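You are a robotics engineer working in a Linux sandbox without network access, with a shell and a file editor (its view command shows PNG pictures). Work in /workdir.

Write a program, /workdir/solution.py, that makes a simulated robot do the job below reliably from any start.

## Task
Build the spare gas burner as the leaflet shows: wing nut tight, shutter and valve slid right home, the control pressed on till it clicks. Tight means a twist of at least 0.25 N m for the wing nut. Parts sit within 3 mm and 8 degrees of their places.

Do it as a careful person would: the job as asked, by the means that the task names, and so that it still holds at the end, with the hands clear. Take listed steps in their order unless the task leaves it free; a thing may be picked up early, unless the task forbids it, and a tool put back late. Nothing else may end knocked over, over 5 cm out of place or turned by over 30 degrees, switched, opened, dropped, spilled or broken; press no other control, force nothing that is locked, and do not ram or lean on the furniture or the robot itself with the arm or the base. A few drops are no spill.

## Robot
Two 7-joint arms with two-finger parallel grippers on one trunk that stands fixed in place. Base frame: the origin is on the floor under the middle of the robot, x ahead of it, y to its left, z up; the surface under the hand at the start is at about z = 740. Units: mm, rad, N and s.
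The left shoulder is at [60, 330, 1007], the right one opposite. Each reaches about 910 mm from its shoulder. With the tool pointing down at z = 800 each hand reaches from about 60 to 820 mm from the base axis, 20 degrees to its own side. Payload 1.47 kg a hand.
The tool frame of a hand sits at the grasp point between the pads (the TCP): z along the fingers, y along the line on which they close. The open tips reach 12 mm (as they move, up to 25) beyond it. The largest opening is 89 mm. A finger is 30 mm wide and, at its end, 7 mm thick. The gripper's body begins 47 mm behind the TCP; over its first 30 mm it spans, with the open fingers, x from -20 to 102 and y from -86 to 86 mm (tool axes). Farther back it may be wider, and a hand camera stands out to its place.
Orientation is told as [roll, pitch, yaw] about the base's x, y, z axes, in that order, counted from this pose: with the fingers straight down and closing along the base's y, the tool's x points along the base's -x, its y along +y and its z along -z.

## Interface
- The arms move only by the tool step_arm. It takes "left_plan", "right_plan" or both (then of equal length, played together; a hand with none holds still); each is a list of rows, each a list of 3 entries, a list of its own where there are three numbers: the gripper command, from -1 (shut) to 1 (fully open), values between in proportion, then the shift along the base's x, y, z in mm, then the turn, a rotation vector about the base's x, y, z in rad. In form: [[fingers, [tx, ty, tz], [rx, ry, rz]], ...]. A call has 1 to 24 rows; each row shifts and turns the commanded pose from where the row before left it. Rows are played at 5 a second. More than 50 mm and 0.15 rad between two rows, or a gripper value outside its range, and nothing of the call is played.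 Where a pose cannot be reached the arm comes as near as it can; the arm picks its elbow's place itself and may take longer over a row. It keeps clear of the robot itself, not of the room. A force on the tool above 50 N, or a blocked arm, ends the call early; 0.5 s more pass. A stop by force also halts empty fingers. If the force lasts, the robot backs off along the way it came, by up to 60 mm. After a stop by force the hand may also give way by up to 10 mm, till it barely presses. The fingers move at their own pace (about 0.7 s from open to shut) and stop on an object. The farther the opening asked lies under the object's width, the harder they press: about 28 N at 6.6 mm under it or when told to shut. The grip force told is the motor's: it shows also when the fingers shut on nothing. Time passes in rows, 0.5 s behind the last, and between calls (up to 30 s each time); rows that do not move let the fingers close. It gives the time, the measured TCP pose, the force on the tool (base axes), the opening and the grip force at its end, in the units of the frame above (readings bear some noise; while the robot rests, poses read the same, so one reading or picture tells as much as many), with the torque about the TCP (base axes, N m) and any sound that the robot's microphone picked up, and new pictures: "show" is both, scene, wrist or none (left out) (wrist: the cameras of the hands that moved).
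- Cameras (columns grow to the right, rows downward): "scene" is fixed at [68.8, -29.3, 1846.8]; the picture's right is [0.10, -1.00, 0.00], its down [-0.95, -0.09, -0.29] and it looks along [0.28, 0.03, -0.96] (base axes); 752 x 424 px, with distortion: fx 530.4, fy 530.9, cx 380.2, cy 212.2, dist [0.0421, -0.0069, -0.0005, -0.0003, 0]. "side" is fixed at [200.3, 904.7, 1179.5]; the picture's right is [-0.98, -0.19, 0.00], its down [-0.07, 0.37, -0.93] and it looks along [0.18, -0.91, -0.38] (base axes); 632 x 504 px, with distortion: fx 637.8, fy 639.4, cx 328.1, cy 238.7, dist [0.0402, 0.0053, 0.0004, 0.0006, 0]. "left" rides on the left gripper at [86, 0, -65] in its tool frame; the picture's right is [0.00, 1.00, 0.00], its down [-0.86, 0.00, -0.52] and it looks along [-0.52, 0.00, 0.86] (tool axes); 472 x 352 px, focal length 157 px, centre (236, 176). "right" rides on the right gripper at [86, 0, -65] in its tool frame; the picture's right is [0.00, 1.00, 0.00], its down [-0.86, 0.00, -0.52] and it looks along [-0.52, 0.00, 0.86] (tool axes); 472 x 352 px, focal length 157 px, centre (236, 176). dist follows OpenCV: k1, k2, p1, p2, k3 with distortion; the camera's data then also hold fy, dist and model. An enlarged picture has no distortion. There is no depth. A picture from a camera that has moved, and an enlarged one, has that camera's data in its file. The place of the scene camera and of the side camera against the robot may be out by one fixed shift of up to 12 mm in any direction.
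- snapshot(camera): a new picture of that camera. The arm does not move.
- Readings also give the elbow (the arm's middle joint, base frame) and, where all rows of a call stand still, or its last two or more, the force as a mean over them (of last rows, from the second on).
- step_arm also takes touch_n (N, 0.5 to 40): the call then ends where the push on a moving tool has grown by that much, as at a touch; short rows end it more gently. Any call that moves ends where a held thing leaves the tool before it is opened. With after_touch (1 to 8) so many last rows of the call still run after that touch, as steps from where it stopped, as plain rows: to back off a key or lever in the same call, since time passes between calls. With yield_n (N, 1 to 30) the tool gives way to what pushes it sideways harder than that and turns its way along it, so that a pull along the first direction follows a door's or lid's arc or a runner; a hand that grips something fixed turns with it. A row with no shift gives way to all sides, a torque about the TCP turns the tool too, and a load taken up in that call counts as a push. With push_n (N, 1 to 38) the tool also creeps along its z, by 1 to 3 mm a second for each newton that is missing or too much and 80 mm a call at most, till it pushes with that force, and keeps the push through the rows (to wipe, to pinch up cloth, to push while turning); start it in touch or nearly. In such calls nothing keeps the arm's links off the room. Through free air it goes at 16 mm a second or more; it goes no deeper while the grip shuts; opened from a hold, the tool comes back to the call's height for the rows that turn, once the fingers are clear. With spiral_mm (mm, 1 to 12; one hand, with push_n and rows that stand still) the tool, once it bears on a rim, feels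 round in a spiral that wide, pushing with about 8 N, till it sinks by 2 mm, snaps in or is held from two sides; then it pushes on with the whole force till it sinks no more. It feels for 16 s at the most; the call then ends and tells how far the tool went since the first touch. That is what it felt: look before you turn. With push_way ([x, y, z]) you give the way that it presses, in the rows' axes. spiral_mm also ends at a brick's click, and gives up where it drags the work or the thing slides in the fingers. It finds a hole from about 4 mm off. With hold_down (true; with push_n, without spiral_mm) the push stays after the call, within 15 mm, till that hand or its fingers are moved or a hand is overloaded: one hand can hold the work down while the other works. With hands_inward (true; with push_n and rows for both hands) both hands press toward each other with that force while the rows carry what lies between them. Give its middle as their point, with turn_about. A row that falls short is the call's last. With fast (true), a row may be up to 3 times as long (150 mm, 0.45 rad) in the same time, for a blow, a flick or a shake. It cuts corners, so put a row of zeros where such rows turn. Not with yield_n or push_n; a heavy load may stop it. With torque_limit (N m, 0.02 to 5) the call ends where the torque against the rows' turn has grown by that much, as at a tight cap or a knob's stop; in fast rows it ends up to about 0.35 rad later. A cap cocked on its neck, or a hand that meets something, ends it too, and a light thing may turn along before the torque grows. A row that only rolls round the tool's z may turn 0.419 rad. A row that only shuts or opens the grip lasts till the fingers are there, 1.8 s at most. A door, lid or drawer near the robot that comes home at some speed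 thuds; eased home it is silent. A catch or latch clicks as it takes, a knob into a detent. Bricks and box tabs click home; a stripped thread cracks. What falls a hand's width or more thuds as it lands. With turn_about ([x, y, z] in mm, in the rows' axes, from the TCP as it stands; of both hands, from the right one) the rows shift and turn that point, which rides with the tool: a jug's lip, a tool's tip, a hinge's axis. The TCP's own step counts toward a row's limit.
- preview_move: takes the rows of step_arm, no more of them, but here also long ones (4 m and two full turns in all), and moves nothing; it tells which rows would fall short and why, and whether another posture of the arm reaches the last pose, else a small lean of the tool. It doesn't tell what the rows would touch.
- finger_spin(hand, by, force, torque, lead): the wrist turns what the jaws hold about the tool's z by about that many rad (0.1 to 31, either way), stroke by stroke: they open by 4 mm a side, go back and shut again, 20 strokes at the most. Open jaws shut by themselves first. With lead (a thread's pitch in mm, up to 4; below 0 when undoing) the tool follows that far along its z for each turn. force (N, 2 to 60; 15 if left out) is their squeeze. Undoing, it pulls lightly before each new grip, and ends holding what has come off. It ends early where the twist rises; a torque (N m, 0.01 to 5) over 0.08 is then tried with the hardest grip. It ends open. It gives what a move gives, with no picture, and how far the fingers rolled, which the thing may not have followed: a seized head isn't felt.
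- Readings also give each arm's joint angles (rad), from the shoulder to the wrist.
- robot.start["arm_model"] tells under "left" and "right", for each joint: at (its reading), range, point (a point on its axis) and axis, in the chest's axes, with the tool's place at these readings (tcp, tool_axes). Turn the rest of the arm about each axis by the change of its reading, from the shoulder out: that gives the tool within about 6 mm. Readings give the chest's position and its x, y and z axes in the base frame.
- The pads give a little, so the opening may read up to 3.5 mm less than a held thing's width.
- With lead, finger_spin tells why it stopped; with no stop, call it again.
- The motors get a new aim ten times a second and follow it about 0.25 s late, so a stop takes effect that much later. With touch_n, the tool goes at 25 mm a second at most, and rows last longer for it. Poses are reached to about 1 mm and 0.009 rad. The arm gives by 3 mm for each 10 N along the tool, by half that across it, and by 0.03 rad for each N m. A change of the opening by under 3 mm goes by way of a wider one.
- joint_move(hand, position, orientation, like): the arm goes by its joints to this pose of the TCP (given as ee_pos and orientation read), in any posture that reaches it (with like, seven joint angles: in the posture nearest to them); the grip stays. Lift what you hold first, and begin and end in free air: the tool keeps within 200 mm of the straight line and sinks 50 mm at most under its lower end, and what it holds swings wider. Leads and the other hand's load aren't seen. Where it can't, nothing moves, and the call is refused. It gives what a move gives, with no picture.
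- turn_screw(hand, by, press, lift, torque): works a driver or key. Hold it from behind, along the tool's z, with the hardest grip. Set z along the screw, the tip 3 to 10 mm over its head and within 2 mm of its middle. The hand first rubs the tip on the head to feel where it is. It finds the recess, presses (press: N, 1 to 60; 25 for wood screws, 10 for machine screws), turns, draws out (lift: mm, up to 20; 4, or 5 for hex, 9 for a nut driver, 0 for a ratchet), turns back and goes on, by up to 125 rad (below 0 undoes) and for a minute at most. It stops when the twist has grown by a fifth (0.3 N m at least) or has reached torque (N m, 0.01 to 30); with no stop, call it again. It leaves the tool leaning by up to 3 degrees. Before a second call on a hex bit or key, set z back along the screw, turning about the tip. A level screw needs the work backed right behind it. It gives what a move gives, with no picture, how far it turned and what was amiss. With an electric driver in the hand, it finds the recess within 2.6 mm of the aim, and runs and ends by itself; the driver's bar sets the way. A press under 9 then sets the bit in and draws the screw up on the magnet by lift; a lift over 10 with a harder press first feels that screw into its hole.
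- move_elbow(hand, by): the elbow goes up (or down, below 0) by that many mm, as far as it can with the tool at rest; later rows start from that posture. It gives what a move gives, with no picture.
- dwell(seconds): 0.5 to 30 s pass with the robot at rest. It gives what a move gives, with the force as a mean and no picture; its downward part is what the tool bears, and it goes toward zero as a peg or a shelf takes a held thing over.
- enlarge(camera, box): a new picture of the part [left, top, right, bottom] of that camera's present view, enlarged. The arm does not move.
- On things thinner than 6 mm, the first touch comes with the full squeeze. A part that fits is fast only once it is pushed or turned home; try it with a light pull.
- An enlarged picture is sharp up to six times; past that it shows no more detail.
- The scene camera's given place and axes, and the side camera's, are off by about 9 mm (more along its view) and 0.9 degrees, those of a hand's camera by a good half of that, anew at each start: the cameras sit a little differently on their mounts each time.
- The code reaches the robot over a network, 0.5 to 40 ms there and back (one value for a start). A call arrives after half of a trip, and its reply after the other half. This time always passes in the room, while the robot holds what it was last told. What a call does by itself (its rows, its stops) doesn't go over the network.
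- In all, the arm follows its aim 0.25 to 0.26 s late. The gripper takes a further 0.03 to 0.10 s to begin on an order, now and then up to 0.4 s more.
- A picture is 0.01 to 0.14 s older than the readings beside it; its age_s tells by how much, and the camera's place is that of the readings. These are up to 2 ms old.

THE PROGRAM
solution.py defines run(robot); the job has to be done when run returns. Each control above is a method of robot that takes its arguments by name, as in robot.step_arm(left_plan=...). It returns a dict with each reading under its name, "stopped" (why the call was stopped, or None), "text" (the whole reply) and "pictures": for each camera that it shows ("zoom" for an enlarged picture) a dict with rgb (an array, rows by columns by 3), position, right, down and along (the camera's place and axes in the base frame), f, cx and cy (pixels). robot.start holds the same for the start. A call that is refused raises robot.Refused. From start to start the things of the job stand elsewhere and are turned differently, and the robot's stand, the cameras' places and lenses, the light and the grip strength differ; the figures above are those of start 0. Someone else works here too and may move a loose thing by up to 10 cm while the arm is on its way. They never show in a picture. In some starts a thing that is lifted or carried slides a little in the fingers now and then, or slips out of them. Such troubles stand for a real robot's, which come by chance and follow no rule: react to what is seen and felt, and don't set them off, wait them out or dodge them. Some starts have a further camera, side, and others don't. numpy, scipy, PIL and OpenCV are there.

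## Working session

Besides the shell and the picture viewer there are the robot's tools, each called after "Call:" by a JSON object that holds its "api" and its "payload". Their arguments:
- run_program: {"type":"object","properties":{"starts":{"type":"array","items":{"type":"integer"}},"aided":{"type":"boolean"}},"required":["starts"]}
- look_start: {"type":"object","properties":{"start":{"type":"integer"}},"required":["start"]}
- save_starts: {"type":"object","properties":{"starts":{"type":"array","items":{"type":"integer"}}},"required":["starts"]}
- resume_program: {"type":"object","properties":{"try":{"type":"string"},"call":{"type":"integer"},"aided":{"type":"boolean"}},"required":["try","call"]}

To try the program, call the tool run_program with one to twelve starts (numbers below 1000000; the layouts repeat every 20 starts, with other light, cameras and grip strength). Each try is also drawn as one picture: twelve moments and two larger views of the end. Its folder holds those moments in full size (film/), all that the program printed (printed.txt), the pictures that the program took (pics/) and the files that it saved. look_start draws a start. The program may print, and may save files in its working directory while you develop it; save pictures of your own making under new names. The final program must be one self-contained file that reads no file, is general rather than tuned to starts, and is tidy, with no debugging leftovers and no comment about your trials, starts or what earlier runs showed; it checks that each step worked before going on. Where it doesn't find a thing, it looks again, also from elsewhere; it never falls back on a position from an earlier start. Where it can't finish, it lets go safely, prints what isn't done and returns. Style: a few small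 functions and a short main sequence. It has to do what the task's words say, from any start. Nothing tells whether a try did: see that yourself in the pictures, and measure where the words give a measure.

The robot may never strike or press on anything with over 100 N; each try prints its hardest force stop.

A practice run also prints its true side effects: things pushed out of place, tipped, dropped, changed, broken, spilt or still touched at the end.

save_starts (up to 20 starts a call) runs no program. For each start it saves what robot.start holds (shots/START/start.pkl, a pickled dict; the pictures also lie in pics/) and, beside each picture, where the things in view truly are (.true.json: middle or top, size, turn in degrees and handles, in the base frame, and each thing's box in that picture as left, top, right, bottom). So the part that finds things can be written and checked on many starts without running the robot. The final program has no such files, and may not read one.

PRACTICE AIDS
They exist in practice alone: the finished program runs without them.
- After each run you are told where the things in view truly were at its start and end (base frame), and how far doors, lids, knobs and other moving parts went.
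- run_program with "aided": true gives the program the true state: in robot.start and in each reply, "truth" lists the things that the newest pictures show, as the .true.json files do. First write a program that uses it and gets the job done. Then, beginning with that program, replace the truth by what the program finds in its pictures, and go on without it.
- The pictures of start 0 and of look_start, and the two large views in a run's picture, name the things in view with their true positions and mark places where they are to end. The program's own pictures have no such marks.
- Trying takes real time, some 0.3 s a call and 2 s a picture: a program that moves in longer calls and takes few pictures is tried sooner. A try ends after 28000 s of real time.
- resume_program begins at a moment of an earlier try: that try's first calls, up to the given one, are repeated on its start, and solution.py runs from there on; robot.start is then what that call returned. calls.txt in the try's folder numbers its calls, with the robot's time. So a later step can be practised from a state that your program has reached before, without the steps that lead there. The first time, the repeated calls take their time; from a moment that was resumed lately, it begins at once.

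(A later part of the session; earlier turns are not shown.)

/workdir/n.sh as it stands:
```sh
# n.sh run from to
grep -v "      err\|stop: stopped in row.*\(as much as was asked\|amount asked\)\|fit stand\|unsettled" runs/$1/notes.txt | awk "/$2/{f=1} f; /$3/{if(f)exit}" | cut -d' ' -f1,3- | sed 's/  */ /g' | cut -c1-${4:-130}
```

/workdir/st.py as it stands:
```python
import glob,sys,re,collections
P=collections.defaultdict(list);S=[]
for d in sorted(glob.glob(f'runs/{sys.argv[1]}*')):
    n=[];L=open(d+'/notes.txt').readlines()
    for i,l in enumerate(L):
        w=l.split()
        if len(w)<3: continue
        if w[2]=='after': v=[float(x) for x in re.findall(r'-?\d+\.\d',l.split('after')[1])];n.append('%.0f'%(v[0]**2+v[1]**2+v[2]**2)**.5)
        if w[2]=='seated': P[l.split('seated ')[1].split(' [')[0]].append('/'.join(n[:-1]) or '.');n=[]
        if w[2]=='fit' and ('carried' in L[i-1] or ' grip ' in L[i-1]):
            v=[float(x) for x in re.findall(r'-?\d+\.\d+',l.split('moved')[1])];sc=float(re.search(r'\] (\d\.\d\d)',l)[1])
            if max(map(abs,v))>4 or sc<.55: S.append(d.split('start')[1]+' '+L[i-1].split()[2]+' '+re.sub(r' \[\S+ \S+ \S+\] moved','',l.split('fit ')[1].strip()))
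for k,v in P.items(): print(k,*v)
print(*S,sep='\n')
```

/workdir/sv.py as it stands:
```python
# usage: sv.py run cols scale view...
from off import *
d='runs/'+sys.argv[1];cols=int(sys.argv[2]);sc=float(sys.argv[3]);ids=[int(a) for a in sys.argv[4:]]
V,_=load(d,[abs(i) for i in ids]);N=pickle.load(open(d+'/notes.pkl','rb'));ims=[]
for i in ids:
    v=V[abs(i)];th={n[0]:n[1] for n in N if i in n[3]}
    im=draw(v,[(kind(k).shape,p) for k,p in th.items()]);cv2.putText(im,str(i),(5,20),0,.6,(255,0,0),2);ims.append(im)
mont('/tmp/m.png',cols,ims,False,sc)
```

Call:
{"api": "run_program", "payload": {"starts": [200,201,202,203,204,205,206,207,208,209,210,211]}}

```text
start 200: the program ran to its end; ended at 861 s after 655 calls; force stops 0; side effects: none; picture: runs/023_start200/film.png
truly, at the start (base frame, mm): burner stand middle [488.0, 68.0, 798.0], turned -97.0 degrees; drip pan middle [333.0, -416.0, 747.0], turned 153.0 degrees; burner casting middle [298.0, 102.0, 760.0], turned -90.0 degrees; flame ring middle [521.0, -183.0, 749.0], turned 145.0 degrees; burner cap middle [516.0, -307.0, 747.0], turned -3.0 degrees; wind shield middle [462.0, 398.0, 770.0], turned 168.0 degrees; gas valve middle [311.0, -124.0, 769.0], turned -59.0 degrees; air shutter middle [307.0, -47.0, 761.0], turned -16.0 degrees; pot support middle [312.0, 394.0, 793.0], turned 174.0 degrees; pot support middle [307.0, 350.0, 793.0], turned 174.0 degrees; pot support middle [302.0, 306.0, 793.0], turned 174.0 degrees; pot support middle [297.0, 262.0, 793.0], turned 174.0 degrees; wing nut middle [375.0, -119.0, 749.0], turned -12.0 degrees; gas control middle [265.0, -294.0, 749.0], turned 161.0 degrees; support holder middle [296.0, 329.0, 760.0], turned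 -96.0 degrees; shutter rest middle [307.0, -47.0, 745.0], turned -106.0 degrees
truly, at the end (base frame, mm): burner stand middle [488.0, 68.0, 798.0], turned -97.0 degrees; drip pan middle [494.0, 118.0, 787.0], turned 174.0 degrees; burner casting middle [489.0, 71.0, 803.0], turned -97.0 degrees; flame ring middle [495.0, 119.0, 824.0], turned 163.0 degrees; burner cap middle [495.0, 119.0, 840.0], turned 37.0 degrees; wind shield middle [494.0, 119.0, 810.0], turned -97.0 degrees; gas valve middle [475.0, -30.0, 809.0], turned -97.0 degrees; air shutter middle [480.0, -4.0, 808.0], turned -166.0 degrees; pot support middle [427.0, 66.0, 827.0], turned -142.0 degrees; pot support middle [442.0, 185.0, 827.0], turned 128.0 degrees; pot support middle [561.0, 171.0, 827.0], turned 38.0 degrees; pot support middle [546.0, 52.0, 827.0], turned -52.0 degrees; wing nut middle [494.0, 119.0, 856.0], turned 34.0 degrees; gas control middle [475.0, -31.0, 836.0], turned -125.0 degrees; support holder middle [292.0, 329.0, 760.0], turned -97.0 degrees
calls 655 real 942 cpu 90

start 201: the program ran to its end; ended at 1072 s after 885 calls; force stops 0; side effects: none; picture: runs/023_start201/film.png
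truly, at the start (base frame, mm): burner stand middle [623.0, -32.0, 798.0], turned -87.0 degrees; drip pan middle [492.0, -460.0, 747.0], turned -73.0 degrees; burner casting middle [425.0, 7.0, 760.0], turned -90.0 degrees; flame ring middle [606.0, -239.0, 749.0], turned 0.0 degrees; burner cap middle [647.0, -459.0, 747.0], turned -143.0 degrees; wind shield middle [739.0, 269.0, 770.0], turned -35.0 degrees; gas valve middle [468.0, -219.0, 769.0], turned 60.0 degrees; air shutter middle [454.0, -139.0, 761.0], turned 6.0 degrees; pot support middle [469.0, 315.0, 793.0], turned -166.0 degrees; pot support middle [480.0, 272.0, 793.0], turned -166.0 degrees; pot support middle [491.0, 230.0, 793.0], turned -166.0 degrees; pot support middle [502.0, 187.0, 793.0], turned -166.0 degrees; wing nut middle [672.0, -362.0, 749.0], turned -158.0 degrees; gas control middle [412.0, -295.0, 749.0], turned -65.0 degrees; support holder middle [477.0, 249.0, 760.0], turned -76.0 degrees; shutter rest middle [454.0, -139.0, 745.0], turned -84.0 degrees
truly, at the end (base frame, mm): burner stand middle [623.0, -32.0, 798.0], turned -87.0 degrees; drip pan middle [620.0, 19.0, 787.0], turned 75.0 degrees; burner casting middle [623.0, -30.0, 803.0], turned -87.0 degrees; flame ring middle [620.0, 19.0, 824.0], turned 14.0 degrees; burner cap middle [620.0, 18.0, 840.0], turned -86.0 degrees; wind shield middle [621.0, 19.0, 810.0], turned -87.0 degrees; gas valve middle [628.0, -131.0, 809.0], turned -87.0 degrees; air shutter middle [627.0, -105.0, 808.0], turned 3.0 degrees; pot support middle [564.0, -45.0, 827.0], turned -132.0 degrees; pot support middle [557.0, 75.0, 827.0], turned 138.0 degrees; pot support middle [677.0, 82.0, 828.0], turned 48.0 degrees; pot support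 middle [683.0, -38.0, 827.0], turned -42.0 degrees; wing nut middle [620.0, 19.0, 856.0], turned -132.0 degrees; gas control middle [628.0, -132.0, 836.0], turned 18.0 degrees; support holder middle [477.0, 249.0, 760.0], turned -75.0 degrees
drip pan: the fingers did not close on it as they should
calls 885 real 1124 cpu 113

start 202: the program ran to its end; ended at 910 s after 676 calls; force stops 0; side effects: none; picture: runs/023_start202/film.png
truly, at the start (base frame, mm): burner stand middle [489.0, -51.0, 798.0], turned 88.0 degrees; drip pan middle [401.0, -393.0, 747.0], turned 123.0 degrees; burner casting middle [276.0, 68.0, 760.0], turned -63.0 degrees; flame ring middle [658.0, -265.0, 749.0], turned 100.0 degrees; burner cap middle [545.0, -347.0, 747.0], turned -178.0 degrees; wind shield middle [506.0, 390.0, 770.0], turned -143.0 degrees; gas valve middle [334.0, -216.0, 769.0], turned 64.0 degrees; air shutter middle [272.0, -80.0, 761.0], turned 23.0 degrees; pot support middle [325.0, 411.0, 793.0], turned -173.0 degrees; pot support middle [330.0, 367.0, 793.0], turned -173.0 degrees; pot support middle [336.0, 323.0, 793.0], turned -173.0 degrees; pot support middle [341.0, 280.0, 793.0], turned -173.0 degrees; wing nut middle [389.0, -241.0, 749.0], turned -74.0 degrees; gas control middle [274.0, -184.0, 749.0], turned 69.0 degrees; leaflet middle [731.0, 74.0, 873.0], turned -91.0 degrees; support holder middle [324.0, 344.0, 760.0], turned -83.0 degrees
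truly, at the end (base frame, mm): burner stand middle [489.0, -51.0, 798.0], turned 88.0 degrees; drip pan middle [488.0, -102.0, 787.0], turned 171.0 degrees; burner casting middle [489.0, -53.0, 803.0], turned 89.0 degrees; flame ring middle [488.0, -101.0, 824.0], turned 127.0 degrees; burner cap middle [488.0, -101.0, 840.0], turned -148.0 degrees; wind shield middle [487.0, -102.0, 810.0], turned 88.0 degrees; gas valve middle [492.0, 49.0, 809.0], turned 87.0 degrees; air shutter middle [491.0, 22.0, 808.0], turned 174.0 degrees; pot support middle [550.0, -43.0, 827.0], turned 43.0 degrees; pot support middle [546.0, -163.0, 827.0], turned -47.0 degrees; pot support middle [426.0, -160.0, 827.0], turned -137.0 degrees; pot support middle [429.0, -40.0, 827.0], turned 133.0 degrees; wing nut middle [488.0, -101.0, 856.0], turned -139.0 degrees; gas control middle [492.0, 49.0, 836.0], turned 120.0 degrees; support holder middle [324.0, 343.0, 760.0], turned -83.0 degrees
control: it does not seem to sit right
calls 676 real 987 cpu 100

start 203: the program ran to its end; ended at 919 s after 680 calls; force stops 0; side effects: none; picture: runs/023_start203/film.png
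truly, at the start (base frame, mm): burner stand middle [572.0, -30.0, 798.0], turned -83.0 degrees; drip pan middle [398.0, -365.0, 747.0], turned -86.0 degrees; burner casting middle [391.0, 97.0, 760.0], turned -89.0 degrees; flame ring middle [576.0, -269.0, 749.0], turned 3.0 degrees; burner cap middle [568.0, -403.0, 747.0], turned 82.0 degrees; wind shield middle [614.0, 371.0, 770.0], turned 29.0 degrees; gas valve middle [430.0, -159.0, 769.0], turned -80.0 degrees; air shutter middle [367.0, -43.0, 761.0], turned 9.0 degrees; pot support middle [433.0, 403.0, 793.0], turned 163.0 degrees; pot support middle [420.0, 361.0, 793.0], turned 163.0 degrees; pot support middle [408.0, 319.0, 793.0], turned 163.0 degrees; pot support middle [395.0, 277.0, 793.0], turned 163.0 degrees; wing nut middle [444.0, -256.0, 749.0], turned -167.0 degrees; gas control middle [369.0, -203.0, 749.0], turned -107.0 degrees; shutter rest middle [367.0, -43.0, 745.0], turned -81.0 degrees; support holder middle [406.0, 343.0, 760.0], turned -107.0 degrees
truly, at the end (base frame, mm): burner stand middle [572.0, -30.0, 798.0], turned -83.0 degrees; drip pan middle [567.0, 21.0, 787.0], turned -118.0 degrees; burner casting middle [572.0, -27.0, 803.0], turned -83.0 degrees; flame ring middle [566.0, 22.0, 824.0], turned 72.0 degrees; burner cap middle [566.0, 21.0, 840.0], turned 149.0 degrees; wind shield middle [567.0, 21.0, 810.0], turned -83.0 degrees; gas valve middle [584.0, -128.0, 809.0], turned -83.0 degrees; air shutter middle [581.0, -101.0, 808.0], turned -83.0 degrees; pot support middle [514.0, -46.0, 827.0], turned -128.0 degrees; pot support middle [500.0, 73.0, 827.0], turned 142.0 degrees; pot support middle [619.0, 87.0, 827.0], turned 52.0 degrees; pot support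 middle [633.0, -32.0, 827.0], turned -38.0 degrees; wing nut middle [566.0, 21.0, 856.0], turned -127.0 degrees; gas control middle [584.0, -129.0, 836.0], turned -53.0 degrees; support holder middle [405.0, 343.0, 760.0], turned -107.0 degrees
casting: it is not where it was seen before
calls 680 real 984 cpu 98

start 204: the program ran to its end; ended at 1106 s after 916 calls; force stops 0; side effects: none; picture: runs/023_start204/film.png
truly, at the start (base frame, mm): burner stand middle [551.0, 66.0, 798.0], turned -98.0 degrees; drip pan middle [419.0, -384.0, 747.0], turned 2.0 degrees; burner casting middle [330.0, 120.0, 760.0], turned -91.0 degrees; flame ring middle [598.0, -170.0, 749.0], turned -91.0 degrees; burner cap middle [573.0, -332.0, 747.0], turned 10.0 degrees; wind shield middle [556.0, 373.0, 770.0], turned 38.0 degrees; gas valve middle [405.0, -146.0, 769.0], turned -121.0 degrees; air shutter middle [344.0, -24.0, 761.0], turned -38.0 degrees; pot support middle [335.0, 395.0, 793.0], turned -175.0 degrees; pot support middle [339.0, 352.0, 793.0], turned -175.0 degrees; pot support middle [343.0, 308.0, 793.0], turned -175.0 degrees; pot support middle [346.0, 264.0, 793.0], turned -175.0 degrees; wing nut middle [393.0, -225.0, 749.0], turned 17.0 degrees; gas control middle [339.0, -139.0, 749.0], turned -74.0 degrees; support holder middle [332.0, 329.0, 760.0], turned -85.0 degrees; shutter rest middle [344.0, -24.0, 745.0], turned -128.0 degrees
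truly, at the end (base frame, mm): burner stand middle [551.0, 66.0, 798.0], turned -98.0 degrees; drip pan middle [559.0, 117.0, 787.0], turned 134.0 degrees; burner casting middle [552.0, 68.0, 803.0], turned -98.0 degrees; flame ring middle [559.0, 117.0, 824.0], turned -69.0 degrees; burner cap middle [559.0, 117.0, 840.0], turned 65.0 degrees; wind shield middle [558.0, 117.0, 810.0], turned -98.0 degrees; gas valve middle [538.0, -32.0, 809.0], turned -98.0 degrees; air shutter middle [541.0, -6.0, 808.0], turned -63.0 degrees; pot support middle [490.0, 66.0, 827.0], turned -143.0 degrees; pot support middle [508.0, 184.0, 827.0], turned 127.0 degrees; pot support middle [626.0, 167.0, 827.0], turned 37.0 degrees; pot support middle [609.0, 49.0, 827.0], turned -53.0 degrees; wing nut middle [558.0, 116.0, 856.0], turned 38.0 degrees; gas control middle [538.0, -32.0, 836.0], turned -38.0 degrees; support holder middle [331.0, 329.0, 760.0], turned -85.0 degrees
casting: it slipped out of the fingers
calls 916 real 1110 cpu 122

start 205: the program ran to its end; ended at 793 s after 678 calls; force stops 0; side effects: none; picture: runs/023_start205/film.png
truly, at the start (base frame, mm): burner stand middle [474.0, 3.0, 798.0], turned -86.0 degrees; drip pan middle [339.0, -344.0, 747.0], turned 1.0 degrees; burner casting middle [308.0, 75.0, 760.0], turned -91.0 degrees; flame ring middle [547.0, -257.0, 749.0], turned 3.0 degrees; burner cap middle [478.0, -399.0, 747.0], turned 171.0 degrees; wind shield middle [537.0, 381.0, 770.0], turned -105.0 degrees; gas valve middle [356.0, -203.0, 769.0], turned -102.0 degrees; air shutter middle [313.0, -99.0, 761.0], turned -33.0 degrees; pot support middle [295.0, 366.0, 793.0], turned -159.0 degrees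; pot support middle [311.0, 325.0, 793.0], turned -159.0 degrees; pot support middle [327.0, 284.0, 793.0], turned -159.0 degrees; pot support middle [342.0, 243.0, 793.0], turned -159.0 degrees; wing nut middle [468.0, -195.0, 749.0], turned 151.0 degrees; gas control middle [276.0, -237.0, 749.0], turned -111.0 degrees; shutter rest middle [313.0, -99.0, 745.0], turned -123.0 degrees; support holder middle [311.0, 301.0, 760.0], turned -69.0 degrees
truly, at the end (base frame, mm): burner stand middle [473.0, 3.0, 798.0], turned -86.0 degrees; drip pan middle [470.0, 53.0, 787.0], turned 15.0 degrees; burner casting middle [473.0, 6.0, 803.0], turned -86.0 degrees; flame ring middle [470.0, 56.0, 824.0], turned 40.0 degrees; burner cap middle [470.0, 55.0, 840.0], turned -124.0 degrees; wind shield middle [471.0, 40.0, 835.0], turned -28.0 degrees; gas valve middle [356.0, -203.0, 769.0], turned -102.0 degrees; air shutter middle [313.0, -99.0, 761.0], turned -33.0 degrees; pot support middle [295.0, 366.0, 793.0], turned -159.0 degrees; pot support middle [311.0, 325.0, 793.0], turned -159.0 degrees; pot support middle [327.0, 284.0, 793.0], turned -159.0 degrees; pot support middle [342.0, 243.0, 793.0], turned -159.0 degrees; wing nut middle [470.0, 54.0, 856.0], turned -152.0 degrees; gas control middle [276.0, -237.0, 749.0], turned -111.0 degrees; support holder middle [311.0, 301.0, 760.0], turned -69.0 degrees
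wind shield: it slipped out of the fingers
FAILED the wind shield is not to be seen
calls 678 real 964 cpu 131

start 206: the program ran to its end; ended at 882 s after 697 calls; force stops 0; side effects: none; picture: runs/023_start206/film.png
truly, at the start (base frame, mm): burner stand middle [584.0, -54.0, 798.0], turned -88.0 degrees; drip pan middle [498.0, -359.0, 747.0], turned -97.0 degrees; burner casting middle [415.0, 8.0, 760.0], turned -88.0 degrees; flame ring middle [686.0, -270.0, 749.0], turned 94.0 degrees; burner cap middle [719.0, -468.0, 747.0], turned 8.0 degrees; wind shield middle [660.0, 276.0, 770.0], turned -17.0 degrees; gas valve middle [426.0, -193.0, 769.0], turned -55.0 degrees; air shutter middle [450.0, -120.0, 761.0], turned 0.0 degrees; pot support middle [438.0, 292.0, 793.0], turned -175.0 degrees; pot support middle [442.0, 248.0, 793.0], turned -175.0 degrees; pot support middle [445.0, 204.0, 793.0], turned -175.0 degrees; pot support middle [449.0, 161.0, 793.0], turned -175.0 degrees; wing nut middle [730.0, -173.0, 749.0], turned 63.0 degrees; gas control middle [388.0, -270.0, 749.0], turned 92.0 degrees; shutter rest middle [450.0, -120.0, 745.0], turned -90.0 degrees; support holder middle [435.0, 226.0, 760.0], turned -85.0 degrees
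truly, at the end (base frame, mm): burner stand middle [584.0, -54.0, 798.0], turned -88.0 degrees; drip pan middle [583.0, -2.0, 787.0], turned -108.0 degrees; burner casting middle [584.0, -51.0, 803.0], turned -88.0 degrees; flame ring middle [583.0, -2.0, 824.0], turned 177.0 degrees; burner cap middle [582.0, -2.0, 840.0], turned 46.0 degrees; wind shield middle [583.0, -3.0, 810.0], turned -88.0 degrees; gas valve middle [587.0, -153.0, 809.0], turned -88.0 degrees; air shutter middle [587.0, -127.0, 808.0], turned -97.0 degrees; pot support middle [524.0, -65.0, 827.0], turned -133.0 degrees; pot support middle [521.0, 55.0, 827.0], turned 137.0 degrees; pot support middle [641.0, 59.0, 828.0], turned 47.0 degrees; pot support middle [644.0, -61.0, 827.0], turned -43.0 degrees; wing nut middle [583.0, -3.0, 856.0], turned 29.0 degrees; gas control middle [587.0, -153.0, 836.0], turned 157.0 degrees; support holder middle [434.0, 226.0, 760.0], turned -85.0 degrees
calls 697 real 965 cpu 91

start 207: the program ran to its end; ended at 835 s after 629 calls; force stops 0; side effects: none; picture: runs/023_start207/film.png
truly, at the start (base frame, mm): burner stand middle [553.0, -89.0, 798.0], turned -86.0 degrees; drip pan middle [418.0, -505.0, 747.0], turned -81.0 degrees; burner casting middle [339.0, 58.0, 760.0], turned 62.0 degrees; flame ring middle [648.0, -367.0, 749.0], turned -161.0 degrees; burner cap middle [525.0, -341.0, 747.0], turned 123.0 degrees; wind shield middle [556.0, 303.0, 770.0], turned -112.0 degrees; gas valve middle [406.0, -210.0, 769.0], turned 77.0 degrees; air shutter middle [336.0, -168.0, 761.0], turned -22.0 degrees; pot support middle [382.0, 331.0, 793.0], turned 173.0 degrees; pot support middle [377.0, 287.0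, 793.0], turned 173.0 degrees; pot support middle [372.0, 244.0, 793.0], turned 173.0 degrees; pot support middle [367.0, 200.0, 793.0], turned 173.0 degrees; wing nut middle [397.0, -356.0, 749.0], turned -102.0 degrees; gas control middle [400.0, -281.0, 749.0], turned -33.0 degrees; support holder middle [366.0, 267.0, 760.0], turned -97.0 degrees; shutter rest middle [336.0, -168.0, 745.0], turned -112.0 degrees
truly, at the end (base frame, mm): burner stand middle [553.0, -89.0, 798.0], turned -86.0 degrees; drip pan middle [548.0, -39.0, 787.0], turned -69.0 degrees; burner casting middle [553.0, -87.0, 803.0], turned -86.0 degrees; flame ring middle [549.0, -38.0, 824.0], turned 156.0 degrees; burner cap middle [549.0, -38.0, 840.0], turned 154.0 degrees; wind shield middle [549.0, -37.0, 810.0], turned -86.0 degrees; gas valve middle [561.0, -188.0, 809.0], turned -86.0 degrees; air shutter middle [559.0, -161.0, 808.0], turned -164.0 degrees; pot support middle [494.0, -103.0, 827.0], turned -131.0 degrees; pot support middle [484.0, 17.0, 827.0], turned 139.0 degrees; pot support middle [604.0, 26.0, 827.0], turned 49.0 degrees; pot support middle [613.0, -94.0, 827.0], turned -41.0 degrees; wing nut middle [549.0, -38.0, 856.0], turned -132.0 degrees; gas control middle [561.0, -188.0, 836.0], turned 27.0 degrees; support holder middle [364.0, 267.0, 760.0], turned -97.0 degrees
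calls 629 real 920 cpu 90

start 208: the program ran to its end; ended at 890 s after 675 calls; force stops 0; side effects: none; picture: runs/023_start208/film.png
truly, at the start (base frame, mm): burner stand middle [537.0, 40.0, 798.0], turned -90.0 degrees; drip pan middle [389.0, -273.0, 747.0], turned -92.0 degrees; burner casting middle [361.0, 116.0, 760.0], turned 74.0 degrees; flame ring middle [646.0, -278.0, 749.0], turned 177.0 degrees; burner cap middle [525.0, -293.0, 747.0], turned 114.0 degrees; wind shield middle [574.0, 311.0, 770.0], turned -116.0 degrees; gas valve middle [370.0, -155.0, 769.0], turned 33.0 degrees; air shutter middle [388.0, -25.0, 761.0], turned -17.0 degrees; pot support middle [417.0, 471.0, 793.0], turned 153.0 degrees; pot support middle [398.0, 432.0, 793.0], turned 153.0 degrees; pot support middle [378.0, 392.0, 793.0], turned 153.0 degrees; pot support middle [358.0, 353.0, 793.0], turned 153.0 degrees; wing nut middle [510.0, -149.0, 749.0], turned -56.0 degrees; gas control middle [290.0, -255.0, 749.0], turned -16.0 degrees; shutter rest middle [388.0, -25.0, 745.0], turned -107.0 degrees; support holder middle [380.0, 416.0, 760.0], turned -117.0 degrees
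truly, at the end (base frame, mm): burner stand middle [537.0, 40.0, 798.0], turned -90.0 degrees; drip pan middle [537.0, 90.0, 787.0], turned -155.0 degrees; burner casting middle [537.0, 43.0, 803.0], turned -90.0 degrees; flame ring middle [538.0, 92.0, 824.0], turned -148.0 degrees; burner cap middle [537.0, 92.0, 840.0], turned 159.0 degrees; wind shield middle [536.0, 92.0, 810.0], turned -90.0 degrees; gas valve middle [537.0, -59.0, 809.0], turned -90.0 degrees; air shutter middle [537.0, -32.0, 808.0], turned 1.0 degrees; pot support middle [477.0, 31.0, 827.0], turned -135.0 degrees; pot support middle [477.0, 151.0, 827.0], turned 135.0 degrees; pot support middle [597.0, 151.0, 827.0], turned 45.0 degrees; pot support middle [597.0, 31.0, 827.0], turned -45.0 degrees; wing nut middle [537.0, 91.0, 856.0], turned 45.0 degrees; gas control middle [537.0, -59.0, 836.0], turned 47.0 degrees; support holder middle [380.0, 416.0, 760.0], turned -116.0 degrees
calls 675 real 958 cpu 94

start 209: the program ran to its end; ended at 854 s after 652 calls; force stops 0; side effects: none; picture: runs/023_start209/film.png
truly, at the start (base frame, mm): burner stand middle [503.0, 32.0, 798.0], turned -86.0 degrees; drip pan middle [338.0, -300.0, 747.0], turned 72.0 degrees; burner casting middle [260.0, 170.0, 760.0], turned -106.0 degrees; flame ring middle [509.0, -182.0, 749.0], turned -84.0 degrees; burner cap middle [533.0, -303.0, 747.0], turned 75.0 degrees; wind shield middle [576.0, 328.0, 770.0], turned -19.0 degrees; gas valve middle [295.0, -91.0, 769.0], turned 38.0 degrees; air shutter middle [289.0, 39.0, 761.0], turned -2.0 degrees; pot support middle [290.0, 437.0, 793.0], turned -159.0 degrees; pot support middle [306.0, 396.0, 793.0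], turned -159.0 degrees; pot support middle [322.0, 355.0, 793.0], turned -159.0 degrees; pot support middle [338.0, 314.0, 793.0], turned -159.0 degrees; wing nut middle [346.0, -173.0, 749.0], turned -81.0 degrees; gas control middle [278.0, -180.0, 749.0], turned -25.0 degrees; shutter rest middle [289.0, 39.0, 745.0], turned -92.0 degrees; leaflet middle [743.0, -2.0, 873.0], turned -87.0 degrees
truly, at the end (base frame, mm): burner stand middle [503.0, 32.0, 798.0], turned -86.0 degrees; drip pan middle [500.0, 83.0, 787.0], turned 76.0 degrees; burner casting middle [503.0, 35.0, 803.0], turned -86.0 degrees; flame ring middle [499.0, 84.0, 824.0], turned -79.0 degrees; burner cap middle [500.0, 82.0, 840.0], turned 95.0 degrees; wind shield middle [500.0, 81.0, 810.0], turned -86.0 degrees; gas valve middle [511.0, -67.0, 809.0], turned -86.0 degrees; air shutter middle [509.0, -40.0, 808.0], turned 0.0 degrees; pot support middle [444.0, 18.0, 827.0], turned -131.0 degrees; pot support middle [435.0, 137.0, 827.0], turned 139.0 degrees; pot support middle [555.0, 147.0, 827.0], turned 49.0 degrees; pot support middle [564.0, 27.0, 827.0], turned -41.0 degrees; wing nut middle [499.0, 82.0, 856.0], turned -130.0 degrees; gas control middle [511.0, -68.0, 836.0], turned 21.0 degrees; support holder middle [306.0, 371.0, 760.0], turned -69.0 degrees
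calls 652 real 949 cpu 94

start 210: the program ran to its end; ended at 929 s after 675 calls; force stops 0; side effects: none; picture: runs/023_start210/film.png
truly, at the start (base frame, mm): burner stand middle [502.0, 70.0, 798.0], turned -90.0 degrees; drip pan middle [318.0, -400.0, 747.0], turned -3.0 degrees; burner casting middle [315.0, 220.0, 760.0], turned -110.0 degrees; flame ring middle [561.0, -208.0, 749.0], turned -68.0 degrees; burner cap middle [469.0, -358.0, 747.0], turned -19.0 degrees; wind shield middle [537.0, 366.0, 770.0], turned -89.0 degrees; gas valve middle [350.0, -113.0, 769.0], turned 159.0 degrees; air shutter middle [274.0, -6.0, 761.0], turned 1.0 degrees; pot support middle [385.0, 478.0, 793.0], turned 152.0 degrees; pot support middle [364.0, 439.0, 793.0], turned 152.0 degrees; pot support middle [344.0, 400.0, 793.0], turned 152.0 degrees; pot support middle [324.0, 361.0, 793.0], turned 152.0 degrees; wing nut middle [348.0, -175.0, 749.0], turned 84.0 degrees; gas control middle [410.0, -259.0, 749.0], turned -110.0 degrees; shutter rest middle [274.0, -6.0, 745.0], turned -89.0 degrees; support holder middle [346.0, 423.0, 760.0], turned -118.0 degrees
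truly, at the end (base frame, mm): burner stand middle [502.0, 70.0, 798.0], turned -90.0 degrees; drip pan middle [502.0, 120.0, 787.0], turned 11.0 degrees; burner casting middle [502.0, 72.0, 803.0], turned -90.0 degrees; flame ring middle [501.0, 120.0, 824.0], turned -21.0 degrees; burner cap middle [502.0, 120.0, 840.0], turned 23.0 degrees; wind shield middle [503.0, 121.0, 810.0], turned -90.0 degrees; gas valve middle [502.0, -29.0, 809.0], turned -90.0 degrees; air shutter middle [502.0, -3.0, 808.0], turned 72.0 degrees; pot support middle [442.0, 61.0, 827.0], turned -135.0 degrees; pot support middle [442.0, 180.0, 827.0], turned 135.0 degrees; pot support middle [562.0, 180.0, 827.0], turned 45.0 degrees; pot support middle [562.0, 60.0, 827.0], turned -45.0 degrees; wing nut middle [502.0, 120.0, 856.0], turned 53.0 degrees; gas control middle [502.0, -30.0, 836.0], turned -37.0 degrees; support holder middle [345.0, 422.0, 760.0], turned -117.0 degrees
casting: it is not where it was seen before
cap: it slipped out of the fingers
calls 675 real 984 cpu 102

start 211: the program ran to its end; ended at 828 s after 598 calls; force stops 0; side effects: none; picture: runs/023_start211/film.png
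truly, at the start (base frame, mm): burner stand middle [486.0, -14.0, 798.0], turned -97.0 degrees; drip pan middle [463.0, -408.0, 747.0], turned -119.0 degrees; burner casting middle [307.0, 128.0, 760.0], turned -86.0 degrees; flame ring middle [574.0, -256.0, 749.0], turned -79.0 degrees; burner cap middle [606.0, -443.0, 747.0], turned 89.0 degrees; wind shield middle [579.0, 358.0, 770.0], turned 93.0 degrees; gas valve middle [267.0, -149.0, 769.0], turned 114.0 degrees; air shutter middle [301.0, -70.0, 761.0], turned -4.0 degrees; pot support middle [368.0, 422.0, 793.0], turned -163.0 degrees; pot support middle [381.0, 380.0, 793.0], turned -163.0 degrees; pot support middle [394.0, 338.0, 793.0], turned -163.0 degrees; pot support middle [407.0, 295.0, 793.0], turned -163.0 degrees; wing nut middle [480.0, -266.0, 749.0], turned 98.0 degrees; gas control middle [328.0, -252.0, 749.0], turned -25.0 degrees; shutter rest middle [301.0, -70.0, 745.0], turned -94.0 degrees; support holder middle [379.0, 356.0, 760.0], turned -73.0 degrees
truly, at the end (base frame, mm): burner stand middle [486.0, -13.0, 798.0], turned -97.0 degrees; drip pan middle [492.0, 38.0, 787.0], turned -51.0 degrees; burner casting middle [487.0, -11.0, 803.0], turned -97.0 degrees; flame ring middle [493.0, 38.0, 824.0], turned -53.0 degrees; burner cap middle [492.0, 38.0, 840.0], turned 155.0 degrees; wind shield middle [492.0, 38.0, 810.0], turned -97.0 degrees; gas valve middle [475.0, -112.0, 809.0], turned -97.0 degrees; air shutter middle [478.0, -85.0, 808.0], turned -136.0 degrees; pot support middle [426.0, -16.0, 827.0], turned -142.0 degrees; pot support middle [440.0, 104.0, 827.0], turned 128.0 degrees; pot support middle [559.0, 89.0, 827.0], turned 38.0 degrees; pot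 support middle [545.0, -29.0, 827.0], turned -52.0 degrees; wing nut middle [492.0, 37.0, 856.0], turned -19.0 degrees; gas control middle [475.0, -112.0, 836.0], turned 32.0 degrees; support holder middle [378.0, 356.0, 760.0], turned -74.0 degrees
calls 598 real 923 cpu 94
```

```bash
cd /workdir && cp -r src src_v3; sh n.sh 023_start205 "plan wind shield" "FAILED" 170 | grep -v "fit \(holder\|valve\|control\|leaf\|shutter\)" | head -30; python st.py 023; grep -h DROP runs/023*/notes.txt | cut -c1-150; ls runs/023_start205 | head -20
```

```text
405 plan wind shield left 6 0.03 0.05 0.00 stand
413 fit wind shield [66] 0.77 [535.7 381.1 740.0] moved [-1.3 -0.4 0.0 | 0.0 0.0 -1.0]
428 grip 4.70 [-0.2 1.1 2.7] [-0.339, 0.464, 0.194, 1.911, -0.127, 0.775, -1.117] -1.20
432 carried 5.20 [-0.3 -0.6 -3.5] [0.021, -0.072, 0.504, 2.3, 0.04, 0.901, 1.103] 1.13
433 fit wind shield [67] 0.68 [470.6 55.4 835.7] moved [-1.1 1.9 -0.8 | 0.9 0.6 1.2]
437 after [-1.5 2.0 -33.8 | 0.7 0.4 -0.3] [0.3 1.1 1.2] True
438 fit wind shield [69] 0.33 [470.9 51.9 813.8] moved [-0.1 -0.1 0.0 | -0.1 0.1 -0.0]
438 fit wind shield [69] 0.70 [471.4 50.1 816.7] moved [0.4 -1.9 2.9 | -2.3 -0.4 -0.0]
445 after [-1.4 4.3 -16.6 | 0.5 0.0 0.1] [0.1 0.1 0.7] True
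446 fit wind shield [70] 0.14 [470.9 49.6 796.6] moved [-0.0 -0.0 0.0 | -0.0 0.0 -0.0]
446 fit wind shield [70] 0.70 [473.1 42.5 808.5] moved [2.1 -7.1 11.9 | -8.9 -2.8 -0.0]
448 after [-4.0 10.8 -13.6 | -0.1 0.2 -0.2] [0.9 -0.5 2.1] True
449 fit wind shield [71] 0.12 [473.6 43.2 793.6] moved [-0.0 -0.0 0.0 | 0.0 -0.0 -0.0]
449 fit wind shield [71] 0.41 [472.7 38.9 799.0] moved [-0.9 -4.4 5.4 | -5.1 -0.5 -0.8]
450 fit wind shield [72] 0.31 [464.7 38.6 791.2] moved [-8.9 -4.6 -2.4 | -7.2 7.9 -0.8]
455 after [-4.5 12.9 -14.2 | 0.4 0.4 0.5] [-0.1 0.4 0.9] True
456 fit wind shield [73] 0.14 [474.0 41.1 794.2] moved [-0.0 -0.0 0.0 | -0.0 0.0 -0.0]
456 fit wind shield [73] 0.36 [470.1 38.4 795.5] moved [-3.9 -2.7 1.4 | -3.2 2.4 -1.2]
457 fit wind shield [74] 0.44 [469.4 39.2 798.2] moved [-4.7 -1.9 4.0 | -2.7 3.4 8.0]
464 after [-4.1 10.0 -17.4 | 0.2 -0.1 0.0] [-0.9 0.6 2.0] True
465 fit wind shield [75] 0.12 [473.7 43.9 797.4] moved [0.0 -0.0 0.0 | -0.0 0.0 0.0]
465 fit wind shield [75] 0.44 [470.2 39.6 800.1] moved [-3.4 -4.3 2.7 | -4.8 2.5 -0.9]
466 fit wind shield [76] 0.42 [469.3 39.6 799.5] moved [-4.4 -4.4 2.0 | -4.6 3.4 6.4]
470 after [-5.5 11.4 -18.2 | 0.1 -0.1 0.0] [0.5 0.7 1.4] True
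471 fit wind shield [77] 0.12 [475.1 42.6 798.2] moved [-0.0 -0.0 0.0 | -0.0 0.0 0.0]
471 fit wind shield [77] 0.39 [470.7 39.6 798.8] moved [-4.4 -2.9 0.6 | -3.5 3.7 -0.9]
472 fit wind shield [78] 0.65 [473.6 34.2 807.9] moved [-1.4 -8.4 9.7 | -9.9 1.7 6.5]
474 after [-2.7 11.4 -16.0 | -0.1 0.2 -0.3] [0.5 0.2 1.1] True
475 fit wind shield [79] 0.15 [472.2 42.5 796.0] moved [-0.0 -0.0 0.0 | -0.0 0.0 -0.0]
475 fit wind shield [79] 0.46 [469.1 39.9 797.6] moved [-3.2 -2.6 1.6 | -3.1 0.7 -1.7]
drip pan 26 . . . . . . . . . . .
casting . . . . . 60 . . . . . .
flame ring . . 3/3/4 3 . 3/5/5 . . . . . .
cap . 21/21/22 . . 21 . 20 7 . . . .
wing nut . . . . . 8 . . . . . .
wind shield . . . . . . . 7 . . .
shutter . . . . . . . . . . .
valve 0 1 2 1 0 0 1 1 0 1 1
control . 10/9/10 10/10/9/9/9/9 . . 10/10/12 . 10/9/9 . . 10/10/10/9/8/10 . 10/9/10/9/10
pot support 1 25 24 . 24 . . . . . . .
pot support 2 . . . . . . 25 24/25/24 . 24 .
pot support 3 . . 25 . 25 . . . . 25 .
pot support 4 . 25 . . 26/26/26 . . . . . .
203 carried wing nut [49] 0.85 [-0.0 -1.0 0.6 | -1.5 0.3 -5.8]
209 carried casting [22] 0.71 [-0.7 -1.5 -4.4 | -3.0 0.4 0.2]
211 carried valve [76] 0.84 [-0.4 0.3 -5.1 | 0.6 0.4 -0.7]
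142 209.6 DROP at [455.7, 81.9, 877.2] 0.00  []
488 601.3 DROP at [450.0, 101.9, 874.7] 0.00  []
224 331.5 DROP at [489.7, -51.4, 876.6] 0.10  []
calls.txt
drop488.png
film
film.png
log.pkl
notes.pkl
notes.txt
pics
printed.txt
solution.py
states.pkl
stock.pkl
```

```bash
cd /workdir && sh n.sh 023_start205 "^475" "FAILED" 170 | grep -v "fit \(holder\|valve\|control\|leaf\|shutter\)" | head -30; python sv.py 023_start205 4 1 66 67 68 69 70 72 78 83 84 85 86 87
```

```text
475 fit wind shield [79] 0.15 [472.2 42.5 796.0] moved [-0.0 -0.0 0.0 | -0.0 0.0 -0.0]
475 fit wind shield [79] 0.46 [469.1 39.9 797.6] moved [-3.2 -2.6 1.6 | -3.1 0.7 -1.7]
476 fit wind shield [80] 0.73 [472.7 34.1 807.9] moved [0.5 -8.4 11.9 | -10.0 -2.7 5.4]
483 after [-7.6 12.5 -17.6 | 0.4 0.6 -0.2] [-0.2 -0.8 2.1] True
484 fit wind shield [81] 0.27 [477.3 41.5 797.6] moved [0.1 0.0 0.0 | -0.0 0.0 0.1]
484 fit wind shield [81] 0.63 [476.7 33.9 808.0] moved [-0.5 -7.6 10.4 | -8.3 -3.3 -2.6]
485 fit wind shield [82] 0.63 [477.2 33.7 810.5] moved [0.0 -7.8 12.9 | -8.6 -3.4 1.1]
486 stop: stopped in row 5 (left hand): the held thing left the tool; the commanded pose is now the measured one
488 DROP at [450.0, 101.9, 874.7] 0.00 []
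488 TROUBLE it slipped out of the fingers
488 SETBACK wind shield it slipped out of the fingers
506 locate wind shield 0.70 0.30 [480.6 65.3 792.6] [0.4 0.3 0.9] 83
558 locate wind shield 0.70 0.29 [482.4 71.4 802.2] [0.1 0.6 0.8] 87
614 locate wind shield 0.70 0.25 [470.4 67.9 802.3] [0.6 0.2 0.8] 93
673 locate wind shield 0.70 0.22 [469.4 74.9 802.2] [-0.6 -0.2 0.8] 99
673 FAILED the wind shield is not to be seen
```

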